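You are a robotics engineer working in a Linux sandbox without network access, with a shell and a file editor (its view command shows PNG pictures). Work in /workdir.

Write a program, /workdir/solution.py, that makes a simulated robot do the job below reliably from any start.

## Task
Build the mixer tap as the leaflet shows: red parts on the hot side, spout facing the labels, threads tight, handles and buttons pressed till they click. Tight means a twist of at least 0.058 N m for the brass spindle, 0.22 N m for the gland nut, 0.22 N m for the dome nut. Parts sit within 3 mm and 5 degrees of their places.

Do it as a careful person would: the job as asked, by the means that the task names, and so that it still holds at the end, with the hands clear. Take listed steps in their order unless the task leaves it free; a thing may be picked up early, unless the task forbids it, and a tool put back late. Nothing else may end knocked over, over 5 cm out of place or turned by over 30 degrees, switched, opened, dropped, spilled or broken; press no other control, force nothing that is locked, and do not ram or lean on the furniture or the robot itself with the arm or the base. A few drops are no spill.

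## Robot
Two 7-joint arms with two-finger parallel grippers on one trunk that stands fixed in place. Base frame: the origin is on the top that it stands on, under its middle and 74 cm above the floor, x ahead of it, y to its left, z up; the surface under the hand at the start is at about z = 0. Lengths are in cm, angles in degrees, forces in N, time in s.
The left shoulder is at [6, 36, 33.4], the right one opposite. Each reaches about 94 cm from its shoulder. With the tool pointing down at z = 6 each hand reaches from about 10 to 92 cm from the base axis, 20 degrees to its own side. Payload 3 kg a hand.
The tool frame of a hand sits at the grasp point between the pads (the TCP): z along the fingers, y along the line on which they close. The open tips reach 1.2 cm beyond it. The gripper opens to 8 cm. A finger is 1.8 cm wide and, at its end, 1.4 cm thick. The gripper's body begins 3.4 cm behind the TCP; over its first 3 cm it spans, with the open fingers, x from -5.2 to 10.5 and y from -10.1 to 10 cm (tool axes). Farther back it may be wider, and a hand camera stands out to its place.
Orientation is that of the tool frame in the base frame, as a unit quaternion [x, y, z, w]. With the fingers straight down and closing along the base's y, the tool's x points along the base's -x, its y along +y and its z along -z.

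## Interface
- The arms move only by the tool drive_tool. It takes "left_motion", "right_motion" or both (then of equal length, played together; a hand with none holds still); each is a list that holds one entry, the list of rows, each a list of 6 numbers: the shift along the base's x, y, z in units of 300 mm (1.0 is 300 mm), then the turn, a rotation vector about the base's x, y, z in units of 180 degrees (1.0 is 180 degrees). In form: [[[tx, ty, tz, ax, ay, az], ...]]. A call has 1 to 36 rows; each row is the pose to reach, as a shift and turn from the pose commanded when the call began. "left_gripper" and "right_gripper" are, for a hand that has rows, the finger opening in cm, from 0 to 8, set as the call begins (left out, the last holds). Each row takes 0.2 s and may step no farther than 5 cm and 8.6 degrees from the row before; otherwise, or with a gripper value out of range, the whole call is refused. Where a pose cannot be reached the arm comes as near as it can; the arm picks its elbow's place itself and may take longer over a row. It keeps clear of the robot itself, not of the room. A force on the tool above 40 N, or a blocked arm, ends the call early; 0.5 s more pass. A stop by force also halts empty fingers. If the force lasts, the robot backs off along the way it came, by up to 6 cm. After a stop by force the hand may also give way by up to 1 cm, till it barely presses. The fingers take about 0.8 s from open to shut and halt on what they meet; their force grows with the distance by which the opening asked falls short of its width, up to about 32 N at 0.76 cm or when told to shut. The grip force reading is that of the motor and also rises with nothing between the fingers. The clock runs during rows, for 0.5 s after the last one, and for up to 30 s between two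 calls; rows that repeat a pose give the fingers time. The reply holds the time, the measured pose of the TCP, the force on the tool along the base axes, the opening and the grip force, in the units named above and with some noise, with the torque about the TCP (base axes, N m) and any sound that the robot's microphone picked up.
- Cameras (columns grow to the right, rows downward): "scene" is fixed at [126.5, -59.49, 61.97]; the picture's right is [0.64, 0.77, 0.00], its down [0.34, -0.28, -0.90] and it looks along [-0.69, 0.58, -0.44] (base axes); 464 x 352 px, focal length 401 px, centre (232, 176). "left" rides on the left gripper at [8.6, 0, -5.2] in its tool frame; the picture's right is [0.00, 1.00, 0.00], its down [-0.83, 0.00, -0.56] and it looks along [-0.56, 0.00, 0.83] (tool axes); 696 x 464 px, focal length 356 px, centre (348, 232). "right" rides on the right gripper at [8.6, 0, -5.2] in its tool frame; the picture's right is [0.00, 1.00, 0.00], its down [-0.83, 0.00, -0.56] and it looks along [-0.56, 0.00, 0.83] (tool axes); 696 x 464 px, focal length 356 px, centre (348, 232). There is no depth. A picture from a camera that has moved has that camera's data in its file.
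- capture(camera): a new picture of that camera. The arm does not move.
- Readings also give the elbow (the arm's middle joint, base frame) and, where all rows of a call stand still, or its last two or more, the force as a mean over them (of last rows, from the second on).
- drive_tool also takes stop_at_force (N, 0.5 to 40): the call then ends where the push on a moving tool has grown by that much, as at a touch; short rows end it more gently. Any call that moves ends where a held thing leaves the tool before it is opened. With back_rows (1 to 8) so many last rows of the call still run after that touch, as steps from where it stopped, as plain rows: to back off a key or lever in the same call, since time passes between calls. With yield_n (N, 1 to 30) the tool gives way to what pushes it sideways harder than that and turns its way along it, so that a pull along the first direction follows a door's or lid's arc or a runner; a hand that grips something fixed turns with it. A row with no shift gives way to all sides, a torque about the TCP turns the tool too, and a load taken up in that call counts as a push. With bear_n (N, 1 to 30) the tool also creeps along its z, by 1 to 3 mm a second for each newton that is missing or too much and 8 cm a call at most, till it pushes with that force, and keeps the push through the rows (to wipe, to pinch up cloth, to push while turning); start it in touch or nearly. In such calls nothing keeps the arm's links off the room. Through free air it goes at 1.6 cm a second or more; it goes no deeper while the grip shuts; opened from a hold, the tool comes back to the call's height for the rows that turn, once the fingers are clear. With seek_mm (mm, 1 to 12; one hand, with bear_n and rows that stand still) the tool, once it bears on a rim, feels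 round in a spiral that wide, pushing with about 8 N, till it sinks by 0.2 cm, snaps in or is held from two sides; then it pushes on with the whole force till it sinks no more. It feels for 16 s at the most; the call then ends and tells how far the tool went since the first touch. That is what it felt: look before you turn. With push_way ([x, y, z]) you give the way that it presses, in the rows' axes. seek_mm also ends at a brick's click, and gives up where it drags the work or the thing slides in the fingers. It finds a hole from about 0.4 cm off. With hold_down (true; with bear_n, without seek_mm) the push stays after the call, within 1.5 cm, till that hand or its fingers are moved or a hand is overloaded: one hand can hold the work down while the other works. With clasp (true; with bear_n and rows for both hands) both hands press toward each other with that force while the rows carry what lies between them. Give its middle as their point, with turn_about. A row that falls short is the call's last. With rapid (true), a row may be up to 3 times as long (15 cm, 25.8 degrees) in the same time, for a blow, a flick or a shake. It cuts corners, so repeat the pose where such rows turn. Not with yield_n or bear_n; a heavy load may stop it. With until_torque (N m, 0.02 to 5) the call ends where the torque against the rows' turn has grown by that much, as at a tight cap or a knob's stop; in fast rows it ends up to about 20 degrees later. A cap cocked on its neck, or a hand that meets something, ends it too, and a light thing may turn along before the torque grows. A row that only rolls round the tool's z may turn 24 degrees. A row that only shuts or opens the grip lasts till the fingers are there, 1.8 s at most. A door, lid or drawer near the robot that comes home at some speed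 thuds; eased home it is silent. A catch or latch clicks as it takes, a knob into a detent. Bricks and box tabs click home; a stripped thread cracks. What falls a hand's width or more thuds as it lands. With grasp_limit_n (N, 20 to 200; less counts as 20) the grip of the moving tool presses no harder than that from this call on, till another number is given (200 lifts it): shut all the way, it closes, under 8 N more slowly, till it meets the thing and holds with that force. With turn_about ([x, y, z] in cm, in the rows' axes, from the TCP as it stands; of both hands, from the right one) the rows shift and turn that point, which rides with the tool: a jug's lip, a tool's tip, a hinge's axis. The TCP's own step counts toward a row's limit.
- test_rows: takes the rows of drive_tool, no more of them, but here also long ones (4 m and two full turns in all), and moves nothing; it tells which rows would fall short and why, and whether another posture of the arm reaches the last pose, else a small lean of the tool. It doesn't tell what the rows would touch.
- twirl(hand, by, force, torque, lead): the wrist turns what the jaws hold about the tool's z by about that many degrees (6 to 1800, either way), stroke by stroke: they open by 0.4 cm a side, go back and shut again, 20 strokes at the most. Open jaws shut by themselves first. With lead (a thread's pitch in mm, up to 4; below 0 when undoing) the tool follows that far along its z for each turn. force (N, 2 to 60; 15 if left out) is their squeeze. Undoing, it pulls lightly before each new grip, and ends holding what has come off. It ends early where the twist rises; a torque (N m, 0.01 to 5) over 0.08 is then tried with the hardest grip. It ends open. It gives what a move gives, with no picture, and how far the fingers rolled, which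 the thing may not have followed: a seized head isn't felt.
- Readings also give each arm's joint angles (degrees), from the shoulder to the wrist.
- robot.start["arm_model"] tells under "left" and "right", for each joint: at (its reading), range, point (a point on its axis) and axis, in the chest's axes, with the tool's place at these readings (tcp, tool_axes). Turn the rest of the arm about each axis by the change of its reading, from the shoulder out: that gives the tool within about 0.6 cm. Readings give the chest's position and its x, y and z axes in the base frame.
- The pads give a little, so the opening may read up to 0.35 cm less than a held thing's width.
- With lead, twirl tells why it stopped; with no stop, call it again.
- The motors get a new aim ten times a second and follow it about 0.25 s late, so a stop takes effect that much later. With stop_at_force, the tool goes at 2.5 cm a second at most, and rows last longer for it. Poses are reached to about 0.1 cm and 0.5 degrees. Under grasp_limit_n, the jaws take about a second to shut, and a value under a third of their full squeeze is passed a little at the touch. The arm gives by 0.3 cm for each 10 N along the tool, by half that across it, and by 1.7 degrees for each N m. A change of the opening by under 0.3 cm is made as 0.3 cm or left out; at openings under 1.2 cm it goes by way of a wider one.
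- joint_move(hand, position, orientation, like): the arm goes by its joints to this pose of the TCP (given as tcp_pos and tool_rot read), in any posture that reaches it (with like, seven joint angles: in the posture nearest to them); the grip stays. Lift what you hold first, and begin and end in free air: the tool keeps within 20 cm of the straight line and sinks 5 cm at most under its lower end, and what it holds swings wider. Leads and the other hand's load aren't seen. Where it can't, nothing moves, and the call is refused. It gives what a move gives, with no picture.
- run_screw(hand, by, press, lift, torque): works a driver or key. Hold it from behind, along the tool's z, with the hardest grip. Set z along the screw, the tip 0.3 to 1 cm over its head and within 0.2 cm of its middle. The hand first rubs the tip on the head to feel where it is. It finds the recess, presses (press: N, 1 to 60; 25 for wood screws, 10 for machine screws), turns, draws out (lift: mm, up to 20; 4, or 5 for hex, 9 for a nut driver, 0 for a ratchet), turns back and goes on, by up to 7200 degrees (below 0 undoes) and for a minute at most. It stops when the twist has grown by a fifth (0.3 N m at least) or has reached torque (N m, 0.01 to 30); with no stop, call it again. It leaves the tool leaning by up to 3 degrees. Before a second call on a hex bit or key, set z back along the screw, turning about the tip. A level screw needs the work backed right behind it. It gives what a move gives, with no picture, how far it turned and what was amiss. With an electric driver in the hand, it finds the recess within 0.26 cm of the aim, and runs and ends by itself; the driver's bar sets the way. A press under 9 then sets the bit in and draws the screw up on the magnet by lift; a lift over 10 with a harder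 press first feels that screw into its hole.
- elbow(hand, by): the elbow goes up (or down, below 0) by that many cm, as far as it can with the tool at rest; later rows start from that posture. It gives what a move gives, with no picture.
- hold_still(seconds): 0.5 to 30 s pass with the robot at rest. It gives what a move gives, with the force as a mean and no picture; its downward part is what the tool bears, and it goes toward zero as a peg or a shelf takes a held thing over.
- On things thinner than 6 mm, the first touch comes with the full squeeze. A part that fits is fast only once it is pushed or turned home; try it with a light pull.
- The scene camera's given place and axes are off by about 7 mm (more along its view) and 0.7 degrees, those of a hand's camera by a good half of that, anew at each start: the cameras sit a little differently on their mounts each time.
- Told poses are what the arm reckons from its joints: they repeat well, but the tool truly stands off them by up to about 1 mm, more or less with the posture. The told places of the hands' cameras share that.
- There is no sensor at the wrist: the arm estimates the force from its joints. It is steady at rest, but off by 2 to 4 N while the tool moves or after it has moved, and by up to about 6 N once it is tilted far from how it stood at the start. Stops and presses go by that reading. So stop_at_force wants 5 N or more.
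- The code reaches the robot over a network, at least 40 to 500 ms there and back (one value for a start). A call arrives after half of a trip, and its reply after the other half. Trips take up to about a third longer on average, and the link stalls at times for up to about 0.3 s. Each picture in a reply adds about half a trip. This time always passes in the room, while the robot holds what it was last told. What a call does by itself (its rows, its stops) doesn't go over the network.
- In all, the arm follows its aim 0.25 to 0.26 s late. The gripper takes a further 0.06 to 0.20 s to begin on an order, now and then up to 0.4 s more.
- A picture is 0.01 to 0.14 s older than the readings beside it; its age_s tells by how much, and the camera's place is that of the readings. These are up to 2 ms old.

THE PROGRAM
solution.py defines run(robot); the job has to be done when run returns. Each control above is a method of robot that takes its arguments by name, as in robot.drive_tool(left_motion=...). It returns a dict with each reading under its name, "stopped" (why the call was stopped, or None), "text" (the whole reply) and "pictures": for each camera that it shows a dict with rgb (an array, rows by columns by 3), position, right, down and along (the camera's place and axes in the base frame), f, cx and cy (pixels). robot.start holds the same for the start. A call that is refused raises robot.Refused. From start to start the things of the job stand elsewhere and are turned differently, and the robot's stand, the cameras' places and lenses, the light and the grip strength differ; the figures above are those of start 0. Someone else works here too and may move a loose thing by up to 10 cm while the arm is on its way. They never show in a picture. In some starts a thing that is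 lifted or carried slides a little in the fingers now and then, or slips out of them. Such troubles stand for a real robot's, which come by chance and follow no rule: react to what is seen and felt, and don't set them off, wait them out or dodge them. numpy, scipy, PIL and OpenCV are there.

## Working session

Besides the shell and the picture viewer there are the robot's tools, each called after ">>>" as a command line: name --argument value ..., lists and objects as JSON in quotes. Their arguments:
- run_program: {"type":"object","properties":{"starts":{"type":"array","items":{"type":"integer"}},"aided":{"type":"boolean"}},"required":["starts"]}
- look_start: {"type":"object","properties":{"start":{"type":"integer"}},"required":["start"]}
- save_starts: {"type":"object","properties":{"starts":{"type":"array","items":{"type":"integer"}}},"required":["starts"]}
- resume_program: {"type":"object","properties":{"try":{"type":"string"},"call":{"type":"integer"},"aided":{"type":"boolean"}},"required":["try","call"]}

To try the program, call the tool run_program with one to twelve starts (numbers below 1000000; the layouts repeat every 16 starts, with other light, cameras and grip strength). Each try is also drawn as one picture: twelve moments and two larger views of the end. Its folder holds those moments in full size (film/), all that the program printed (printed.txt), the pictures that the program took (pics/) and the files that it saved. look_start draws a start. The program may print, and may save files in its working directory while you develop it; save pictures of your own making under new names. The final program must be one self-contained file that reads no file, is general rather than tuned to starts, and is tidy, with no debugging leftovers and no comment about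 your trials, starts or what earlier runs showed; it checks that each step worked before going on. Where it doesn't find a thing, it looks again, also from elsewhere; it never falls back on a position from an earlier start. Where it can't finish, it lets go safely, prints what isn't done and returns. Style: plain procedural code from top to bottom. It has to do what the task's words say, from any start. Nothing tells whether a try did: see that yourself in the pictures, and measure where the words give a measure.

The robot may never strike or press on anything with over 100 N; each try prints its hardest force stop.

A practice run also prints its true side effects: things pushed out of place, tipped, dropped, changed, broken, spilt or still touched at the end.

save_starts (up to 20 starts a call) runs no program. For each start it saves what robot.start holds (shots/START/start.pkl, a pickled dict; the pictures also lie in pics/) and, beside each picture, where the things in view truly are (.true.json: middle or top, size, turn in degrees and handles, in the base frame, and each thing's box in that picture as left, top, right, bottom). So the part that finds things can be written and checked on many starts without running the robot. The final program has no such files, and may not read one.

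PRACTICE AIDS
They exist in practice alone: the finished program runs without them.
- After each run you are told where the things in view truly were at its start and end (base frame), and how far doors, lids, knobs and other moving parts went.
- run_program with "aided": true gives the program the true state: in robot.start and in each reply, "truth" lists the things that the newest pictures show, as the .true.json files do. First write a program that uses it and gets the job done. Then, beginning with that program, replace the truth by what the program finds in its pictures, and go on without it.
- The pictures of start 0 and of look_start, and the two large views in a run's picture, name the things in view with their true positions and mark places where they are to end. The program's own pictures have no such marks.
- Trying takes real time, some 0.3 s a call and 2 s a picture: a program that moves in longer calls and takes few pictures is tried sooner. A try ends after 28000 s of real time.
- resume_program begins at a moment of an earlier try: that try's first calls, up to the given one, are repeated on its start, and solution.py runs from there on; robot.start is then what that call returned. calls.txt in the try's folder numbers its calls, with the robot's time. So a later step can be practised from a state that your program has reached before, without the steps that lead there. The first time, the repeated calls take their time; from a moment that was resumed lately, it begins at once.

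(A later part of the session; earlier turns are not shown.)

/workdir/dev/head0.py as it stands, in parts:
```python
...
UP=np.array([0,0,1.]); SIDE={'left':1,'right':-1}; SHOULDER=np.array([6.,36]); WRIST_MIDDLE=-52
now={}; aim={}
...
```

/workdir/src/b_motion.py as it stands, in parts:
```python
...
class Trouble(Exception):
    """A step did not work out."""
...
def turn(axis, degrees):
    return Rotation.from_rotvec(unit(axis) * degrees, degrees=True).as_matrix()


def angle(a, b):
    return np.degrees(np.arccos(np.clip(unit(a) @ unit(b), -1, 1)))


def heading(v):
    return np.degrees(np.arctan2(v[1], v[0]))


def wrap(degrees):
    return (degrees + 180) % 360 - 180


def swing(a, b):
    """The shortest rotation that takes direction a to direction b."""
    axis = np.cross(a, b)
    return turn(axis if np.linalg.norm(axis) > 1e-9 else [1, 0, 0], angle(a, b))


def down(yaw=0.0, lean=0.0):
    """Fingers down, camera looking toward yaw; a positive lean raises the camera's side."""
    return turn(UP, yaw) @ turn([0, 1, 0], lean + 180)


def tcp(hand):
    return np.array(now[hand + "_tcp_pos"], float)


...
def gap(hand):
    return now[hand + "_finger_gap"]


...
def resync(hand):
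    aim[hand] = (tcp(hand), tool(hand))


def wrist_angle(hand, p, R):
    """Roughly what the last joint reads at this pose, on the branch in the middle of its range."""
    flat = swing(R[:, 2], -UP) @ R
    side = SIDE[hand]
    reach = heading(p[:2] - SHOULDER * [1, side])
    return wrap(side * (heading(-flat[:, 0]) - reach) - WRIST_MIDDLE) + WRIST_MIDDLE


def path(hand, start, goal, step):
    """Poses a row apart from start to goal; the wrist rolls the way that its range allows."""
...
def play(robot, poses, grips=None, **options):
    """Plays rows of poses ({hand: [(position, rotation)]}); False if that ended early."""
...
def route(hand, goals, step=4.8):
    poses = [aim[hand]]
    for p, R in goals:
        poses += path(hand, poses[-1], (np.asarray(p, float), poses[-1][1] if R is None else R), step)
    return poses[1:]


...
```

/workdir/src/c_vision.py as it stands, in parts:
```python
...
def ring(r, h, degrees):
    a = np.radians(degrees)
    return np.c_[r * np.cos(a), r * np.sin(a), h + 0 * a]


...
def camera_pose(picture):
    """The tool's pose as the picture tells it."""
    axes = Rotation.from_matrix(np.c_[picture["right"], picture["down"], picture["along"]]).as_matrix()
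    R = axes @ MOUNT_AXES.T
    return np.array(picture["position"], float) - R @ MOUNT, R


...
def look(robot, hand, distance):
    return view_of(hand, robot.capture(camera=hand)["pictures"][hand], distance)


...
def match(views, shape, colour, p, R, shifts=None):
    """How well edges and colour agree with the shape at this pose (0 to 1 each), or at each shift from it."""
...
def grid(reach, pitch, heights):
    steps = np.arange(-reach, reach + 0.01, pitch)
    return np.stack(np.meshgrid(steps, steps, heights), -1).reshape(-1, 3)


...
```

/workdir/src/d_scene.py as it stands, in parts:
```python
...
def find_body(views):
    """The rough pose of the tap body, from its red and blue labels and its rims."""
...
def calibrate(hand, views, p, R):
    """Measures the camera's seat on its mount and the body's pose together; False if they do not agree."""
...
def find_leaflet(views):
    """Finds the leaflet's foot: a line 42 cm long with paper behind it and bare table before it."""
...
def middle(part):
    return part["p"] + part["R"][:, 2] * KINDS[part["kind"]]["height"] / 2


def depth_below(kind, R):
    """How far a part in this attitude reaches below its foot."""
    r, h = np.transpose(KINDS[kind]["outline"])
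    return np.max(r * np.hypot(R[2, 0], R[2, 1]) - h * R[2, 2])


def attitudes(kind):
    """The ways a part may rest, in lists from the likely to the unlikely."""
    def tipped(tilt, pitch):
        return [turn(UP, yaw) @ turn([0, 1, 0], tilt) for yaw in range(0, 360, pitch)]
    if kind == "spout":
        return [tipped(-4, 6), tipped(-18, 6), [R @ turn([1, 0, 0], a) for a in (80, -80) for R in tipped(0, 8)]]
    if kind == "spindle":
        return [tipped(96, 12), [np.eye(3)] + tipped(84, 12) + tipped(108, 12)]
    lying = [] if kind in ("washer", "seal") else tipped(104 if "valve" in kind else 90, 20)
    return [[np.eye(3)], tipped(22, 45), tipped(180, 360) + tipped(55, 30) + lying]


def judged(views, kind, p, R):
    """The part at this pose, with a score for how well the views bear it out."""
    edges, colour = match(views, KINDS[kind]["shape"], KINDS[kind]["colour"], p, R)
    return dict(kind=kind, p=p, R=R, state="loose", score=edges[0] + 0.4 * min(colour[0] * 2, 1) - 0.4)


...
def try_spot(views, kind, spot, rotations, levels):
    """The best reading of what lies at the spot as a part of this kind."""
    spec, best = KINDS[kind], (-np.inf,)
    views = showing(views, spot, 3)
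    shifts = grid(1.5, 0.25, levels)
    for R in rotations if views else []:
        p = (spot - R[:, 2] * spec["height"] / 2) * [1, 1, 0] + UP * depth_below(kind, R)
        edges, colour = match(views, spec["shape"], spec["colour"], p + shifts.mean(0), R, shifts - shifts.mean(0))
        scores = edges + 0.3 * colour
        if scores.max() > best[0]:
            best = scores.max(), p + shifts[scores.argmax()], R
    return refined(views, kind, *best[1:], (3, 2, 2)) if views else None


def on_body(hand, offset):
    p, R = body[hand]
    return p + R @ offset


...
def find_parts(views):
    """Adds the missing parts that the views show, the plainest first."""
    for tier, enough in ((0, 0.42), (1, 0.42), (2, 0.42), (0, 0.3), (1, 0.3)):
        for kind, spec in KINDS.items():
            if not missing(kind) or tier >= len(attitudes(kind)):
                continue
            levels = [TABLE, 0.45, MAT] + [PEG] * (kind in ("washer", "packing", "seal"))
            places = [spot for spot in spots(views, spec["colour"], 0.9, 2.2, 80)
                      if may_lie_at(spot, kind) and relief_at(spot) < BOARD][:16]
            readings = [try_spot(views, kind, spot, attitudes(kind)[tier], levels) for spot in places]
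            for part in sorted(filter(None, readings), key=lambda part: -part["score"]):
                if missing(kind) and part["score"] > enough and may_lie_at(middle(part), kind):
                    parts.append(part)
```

```bash
cd /workdir && python - <<'E'
s=open('src/d_scene.py').read()
s=s.replace('''        return [tipped(-4, 6), tipped(-18, 6), [R @ turn([1, 0, 0], a) for a in (80, -80) for R in tipped(0, 8)]]
''','''        return [tipped(-4, 5) + tipped(-18, 5), [R @ turn([1, 0, 0], a) for a in (85, -85) for R in tipped(0, 8)]]
''')
s=s.replace('''    shifts = grid(1.5, 0.25, levels)
    for R in rotations if views else []:
''','''    if not views:
        return None
    shifts = grid(1.5, 0.25, levels)
    if kind == "spout" and rotations[0][2, 2] > 0.5:
        shifts = grid(2.5, 0.25, levels)
        spot = spot + shifts[match(views, spec["shape"][:1], None, spot * [1, 1, 0], np.eye(3), shifts)[0].argmax()]
        shifts = grid(0.75, 0.25, levels)
    for R in rotations:
''')
s=s.replace('''(3, 2, 2)) if views else None''','''(3, 2, 2))''')
s=s.replace('relief_at(spot) < BOARD','height_at(fixture_map(), spot) < BOARD')
open('src/d_scene.py','w').write(s)
E
cat > src/e_clear.py <<'E'
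# ---------------------------------------------------------------- keeping clear

def block(xs, ys, zs):
    """Points that fill a box."""
    spans = [np.linspace(a, b, int(abs(b - a) / 1.4) + 2) for a, b in (xs, ys, zs)]
    return np.stack(np.meshgrid(*spans), -1).reshape(-1, 3)


def hand_points(opening):
    """The fingers, palm, camera and wrist in the tool frame, all but the fingertips a little oversize."""
    finger = np.vstack([block((-0.9, 0.9), (0, 1.4), (-0.9, TIP)), block((-1, 1), (0.4, 2.9), (-3.4, -2.6))])
    finger = finger + [0, opening / 2, 0]
    return np.vstack([finger, finger * [1, -1, 1], block((-2.1, 2.1), (-10.2, 10.2), (-3.2, -3.1)),
                      block((7.4, 10.6), (-1.5, 1.5), (-4.1, -4.0)), block((-5.3, 7.4), (-1.6, 1.6), (-4.8, -4.7)),
                      ring(6, -9, np.arange(0, 360, 20)), ring(9, -18, np.arange(0, 360, 20))])


def bulk(part):
    """Points on the part's outside, in the frame that its pose is given in."""
    corners = np.array(KINDS[part["kind"]]["outline"])
    points = [ring(r, h, np.arange(0, 360, 30)) for r, h in corners]
    if part["kind"] == "spout":
        points += [block((u, u + 1), (-0.8, 0.8), (2.2 + u / 6, 2.3 + u / 6)) for u in range(2, 12)]
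        points += [block((12, 14.6), (-1, 1), (-0.5, 4))]
    return np.vstack(points) @ part["R"].T + part["p"]


def cells(points):
    """Where points lie on a map of the table, 4 cells to the cm."""
    return np.int32(np.round((points[..., :2] - [0, -80]) * 4))


def stamp(chart, points):
    layer = cv2.fillConvexPoly(np.zeros_like(chart), cv2.convexHull(cells(points)), float(points[:, 2].max()))
    np.maximum(chart, layer, out=chart)


def height_at(chart, points):
    x, y = np.moveaxis(cells(points), -1, 0)
    return chart[np.clip(y, 0, chart.shape[0] - 1), np.clip(x, 0, chart.shape[1] - 1)]


def fixture_map():
    """How high the mat, the board with its rails and the tap's bar stand."""
    chart = np.zeros((640, 400), np.float32)
    p, R = body["right"]
    for xs, ys, top in (((-11, 21), (-38, 38), MAT), ((-6, 6), (-5.6, 5.6), BOARD), ((-4.9, 4.9), (-14.8, 14.8), BOARD),
                        ((-2.3, 2.3), (-12.3, 12.3), BAR)):
        stamp(chart, block(xs, ys, (top, top)) @ R.T + p * [1, 1, 0])
    return chart


def obstacle_map(skip=None):
    """How high everything stands, but for the part to skip and those in the hands."""
    chart = fixture_map()
    for site, radius, top in (("hot", 1.4, RIM), ("cold", 1.4, RIM), ("post", 1.1, POST)):
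        stamp(chart, ring(radius, top, np.arange(0, 360, 30)) + on_body("right", SITES[site]) * [1, 1, 0])
    for part in parts:
        if part is not skip and part["state"] not in SIDE:
            points = bulk(part)
            reach = (points - part["p"]) @ part["R"][:, 0] * (part["kind"] == "spout")
            for piece in (points[reach < 1.9], points[(reach > 1.9) & (reach < 3.1)],
                          points[(reach > 2.9) & (reach < 7.1)], points[reach > 6.9]):
                if len(piece):
                    stamp(chart, piece)
    for bump in bumps:
        stamp(chart, ring(0.4, 0, np.arange(0, 360, 60)) + bump)
    y, x = np.indices(chart.shape) / 4
    ahead, beside, _ = np.moveaxis((np.dstack([x, y - 80, 0 * x]) - leaflet["foot"]) @ leaflet["R"], -1, 0)
    slope = np.clip((0.5 - ahead) * 2.1, 0, 28) * (abs(beside) < 22)
    return np.maximum(chart, np.float32(slope))


def widened(chart, margin):
    return cv2.dilate(chart, cv2.getStructuringElement(cv2.MORPH_ELLIPSE, (int(8 * margin) + 1,) * 2))


def intrusion(chart, points, poses):
    """For each pose, how deep the points would reach into what stands on the map."""
    placed = points @ np.array([R.T for _, R in poses]) + np.array([p for p, _ in poses])[:, None]
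    return (height_at(chart, placed) - placed[..., 2]).max(1)


def crowding(chart, points, poses):
    """A cost for each pose: 0 with room to spare, over 10 where it would touch something."""
    return sum(weight * np.clip(intrusion(widened(chart, margin), points, poses) * 5, 0, 1)
               for margin, weight in ((0, 20), (0.25, 5), (0.5, 2), (1, 1), (1.75, 0.5)))


def strain(hand, p, R):
    """A cost that grows as the pose nears the limits of the arm."""
    reach = np.linalg.norm((p - 21 * R[:, 2])[:2] - SHOULDER * [1, SIDE[hand]])
    twist = abs(wrist_angle(hand, p, R) - WRIST_MIDDLE)
    return 2 * max(0, reach - 76) + max(0, 27 - reach) + max(0, twist - 145) / 2


def held(hand):
    return next((part for part in parts if part["state"] == hand), None)


def travel(robot, hand, p, R, grip=None):
    """Goes to a pose over whatever is in the way, no higher than it has to."""
    part = held(hand)
    points = np.vstack([hand_points(max(gap(hand), grip or 0))] + ([bulk(part)] if part else []))
    chart = widened(obstacle_map(), 1.75)
    for _ in range(4):
        p0, R0 = aim[hand]
        for height in np.arange(min(p0[2], p[2]), 40):
            start, end = (p0 + UP * max(0, height - p0[2]), R0), (p + UP * max(0, height - p[2]), R)
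            if intrusion(chart, points, [start] + path(hand, start, end, 1.5)).max() < -1.2:
                break
        goals = [start] * 2 * int(height > p0[2]) + [end] * 2 * int(height > p[2]) + [(p, R)]
        if play(robot, {hand: route(hand, goals, 3.5 if part else 4.8)}, {hand: grip}):
            return
        if "left the tool" not in str(now["stopped"]):
            break
        check_grip(hand)
    raise Trouble("the %s hand did not get to its place" % hand)


def park(robot, hand):
    p = np.array([46.0, 47 * SIDE[hand], 30])
    if np.linalg.norm(aim[hand][0] - p) > 2:
        travel(robot, hand, p, down())


def free_place(hand):
    """A roomy place on the mat, on this hand's side."""
    chart = obstacle_map()
    chart[chart < MAT] = BOARD
    room = np.minimum(cv2.distanceTransform(np.uint8(chart < 1.5), cv2.DIST_L2, 5) / 4,
                      cv2.distanceTransform(np.uint8(chart < 5), cv2.DIST_L2, 5) / 4 - 7)
    places = np.array([on_body(hand, (x, y * SIDE[hand], MAT)) for x in range(-4, 13) for y in range(18, 35)])
    return places[height_at(room, places).argmax()]


E
cat > src/f_look.py <<'E'
# ---------------------------------------------------------------- looking about

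def look_pose(target, yaw, lean, distance):
    R = down(yaw, lean)
    return target - R @ (MOUNT + distance * MOUNT_AXES[:, 2]), R


def survey(robot, sweep):
    """Pictures of the whole work area from both hands; each further sweep looks from other places."""
    dx, dy = ((0, 0), (3, 6), (1, -6))[sweep % 3]
    views = []
    rise = {hand: route(hand, [(aim[hand][0] + UP * max(0, 22 - aim[hand][0][2]), None)]) for hand in SIDE}
    play(robot, rise, dict(left=8, right=8))
    for y, row in ((-43, (1, 0, 2)), (-19, (2, 0, 1))):
        for x, lean in (((52, 26), (41, 34), (63, 24))[k] for k in sorted(row, key=lambda k: (k + 1) % 2 + k // 2 * 2,
                                                                        reverse=y > -30)):
            goals = {hand: look_pose(np.array([x + dx, y + dy + 48 * (hand == "left"), 31]), 0, lean, 0)
                     for hand in SIDE}
            play(robot, {hand: route(hand, [goal]) for hand, goal in goals.items()})
            views += [look(robot, hand, 29) for hand in SIDE]
    return views


def measure_body(robot, hand, p, R):
    """Looks at the tap body from all round, closely and from afar, to calibrate this hand's camera on it."""
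    yaw, half = heading(R[:, 0]), -90 * SIDE[hand]
    views = []
    for site, spin, lean, distance in (("post", 0, 30, 22), ("hot", 0, 0, 15), ("cold", 0, 0, 15),
                                       ("post", half, 0, 17), ("cold", 2 * half, 0, 15), ("hot", 2 * half, 0, 15),
                                       ("post", 2 * half, 20, 21)):
        travel(robot, hand, *look_pose(p + R @ SITES[site] + UP * (RIM + 0.5), yaw + spin, lean, distance), 8)
        views.append(look(robot, hand, distance))
    return calibrate(hand, views, p, R)


def get_bearings(robot):
    """Finds the tap body, the leaflet and the parts."""
    for hand in SIDE:
        resync(hand)
        bias[hand] = camera_pose(robot.start["pictures"][hand])[0] - tcp(hand)
    for sweep in range(3):
        mounts.update(left=np.zeros(6), right=np.zeros(6))
        views = survey(robot, sweep)
        rough = find_body(views)
        if rough is None or not find_leaflet(views):
            continue
        body.update(left=rough, right=rough)
        for hand in ("right", "left"):
            park(robot, OTHER[hand])
            if not measure_body(robot, hand, *rough):
                break
        else:
            find_leaflet(views)
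            return find_parts(views)
    raise Trouble("the tap body and the leaflet were not made out")


def search(robot, kind):
    """Forgets where the loose parts were and looks for them anew, till one of this kind shows."""
    for sweep in range(1, 4):
        views = survey(robot, sweep)
        parts[:] = [part for part in parts if part["state"] == "fitted"]
        find_parts(views)
        if any(part["kind"] == kind and part["state"] == "loose" for part in parts):
            return
    raise Trouble("no %s is to be seen" % kind)


def close_views(robot, hand, part, yaw):
    """Two pictures of the part from near by and from different sides, ending about at this yaw."""
    chart = obstacle_map(part)
    spout = part["kind"] == "spout"
    target = middle(part) + part["R"][:, 0] * 5 * spout
    options = [(yaw + spin, lean, distance + 5 * spout) for spin in range(-180, 180, 30)
               for lean in (0, 14, 28) for distance in (16, 20, 25)]
    poses = [look_pose(target, *option) for option in options]
    sights = np.array([-R @ MOUNT_AXES[:, 2] for _, R in poses])
    rays = target + sights[:, None] * np.arange(2, 16, 0.5)[:, None]
    hidden = (height_at(widened(chart, 1), rays) > rays[..., 2]).any(1)
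    costs = 8 * hidden + 10 * (intrusion(widened(obstacle_map(), 1.75), hand_points(8), poses) > -1.2)
    costs = costs + [strain(hand, *pose) + abs(wrap(spin - yaw)) / 60 + distance / 6
                     for pose, (spin, _, distance) in zip(poses, options)]
    apart = np.degrees(np.arccos(np.clip(sights @ sights.T, -1, 1)))
    steep = np.array([lean for _, lean, _ in options]) / 28
    pairs = (costs - steep)[:, None] + (costs + steep) + np.maximum(0, 27 - apart) / 3
    views = []
    for k in np.unravel_index(pairs.argmin(), pairs.shape):
        travel(robot, hand, *poses[k], 8)
        views.append(look(robot, hand, options[k][2]))
    return views


def locate(robot, hand, part, yaw):
    """Measures the part's pose from near by; False if it is not where it was."""
    kind = part["kind"]
    views = close_views(robot, hand, part, yaw)
    spot, level = middle(part), part["p"][2] - depth_below(kind, part["R"])
    levels = level + np.array([-0.5, -0.25, 0, 0.25, 0.5])
    readings = [try_spot(views, kind, spot, rotations, levels) for rotations in [[part["R"]]] + attitudes(kind)]
    for reading, odds in zip(readings, (0, 0, 0.03, 0.06)):
        if reading:
            reading["score"] -= odds
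    best = max(filter(None, readings), key=lambda reading: reading["score"], default=None)
    if not best or best["score"] < 0.3:
        return False
    part.update(best)
    for axis in (UP, -UP):
        if kind != "spout" and angle(part["R"][:, 2], axis) < 6:
            R = swing(part["R"][:, 2], axis) @ part["R"]
            part.update(p=middle(part) - R[:, 2] * KINDS[kind]["height"] / 2, R=R)
    return True


def look_in_hand(robot, hand):
    """Measures how the part sits between the fingers."""
    part = held(hand)
    kind, spec = part["kind"], KINDS[part["kind"]]
    view = look(robot, hand, 11)
    P, Q = view["p"], view["R"]

    def reading(p, R, reaches):
        p, R = fit([view], spec["shape"], p, R, [0.05, 0.02, 0.03, 0.5, 2, 0.5], P, reaches, Q)
        return judged([view], kind, p, R)

    best = reading(P + Q @ part["p"], Q @ part["R"], (6, 4, 3, 2))
    if best["score"] < 0.4:
        shifts = np.array([(x, 0, z) for x in np.arange(-0.8, 0.81, 0.1) for z in np.arange(-0.5, 0.91, 0.1)]) @ Q.T
        for tilt in range(-40, 41, 8):
            spin = Q @ turn([0, 1, 0], tilt)
            p, R = P + spin @ part["p"], spin @ part["R"]
            p = p + shifts[match([view], spec["shape"], None, p, R, shifts)[0].argmax()]
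            other = reading(p, R, (4, 3, 2))
            best = other if other["score"] > best["score"] + 0.08 else best
    if best["score"] < 0.12:
        raise Trouble("the %s is not seen in the hand" % kind)
    part.update(p=(best["p"] - P) @ Q, R=Q.T @ best["R"])


E
python - <<'E'
s=open('/workdir/src/f_look.py').read()
a=s.index('    for y, row in'); b=s.index('    return views\n\n\ndef measure_body')
s=s[:a]+'''    for x, y, lean in ((42, -43, 34), (52, -43, 26), (63, -43, 24), (63, -19, 24), (52, -19, 26), (42, -19, 34)):
        eyes = dict(right=np.array([x + dx, y + dy, 31]), left=np.array([x + dx, y + dy + 48, 31]))
        play(robot, {hand: route(hand, [look_pose(eyes[hand], 0, lean, 0)]) for hand in SIDE})
        views += [look(robot, hand, 29) for hand in SIDE]
'''+s[b:]
s=s.replace('((0, 0), (3, 6), (1, -6))','((0, 0), (-2, 6), (-1, -5))')
open('/workdir/src/f_look.py','w').write(s)
E
```

```text
(no output)
```

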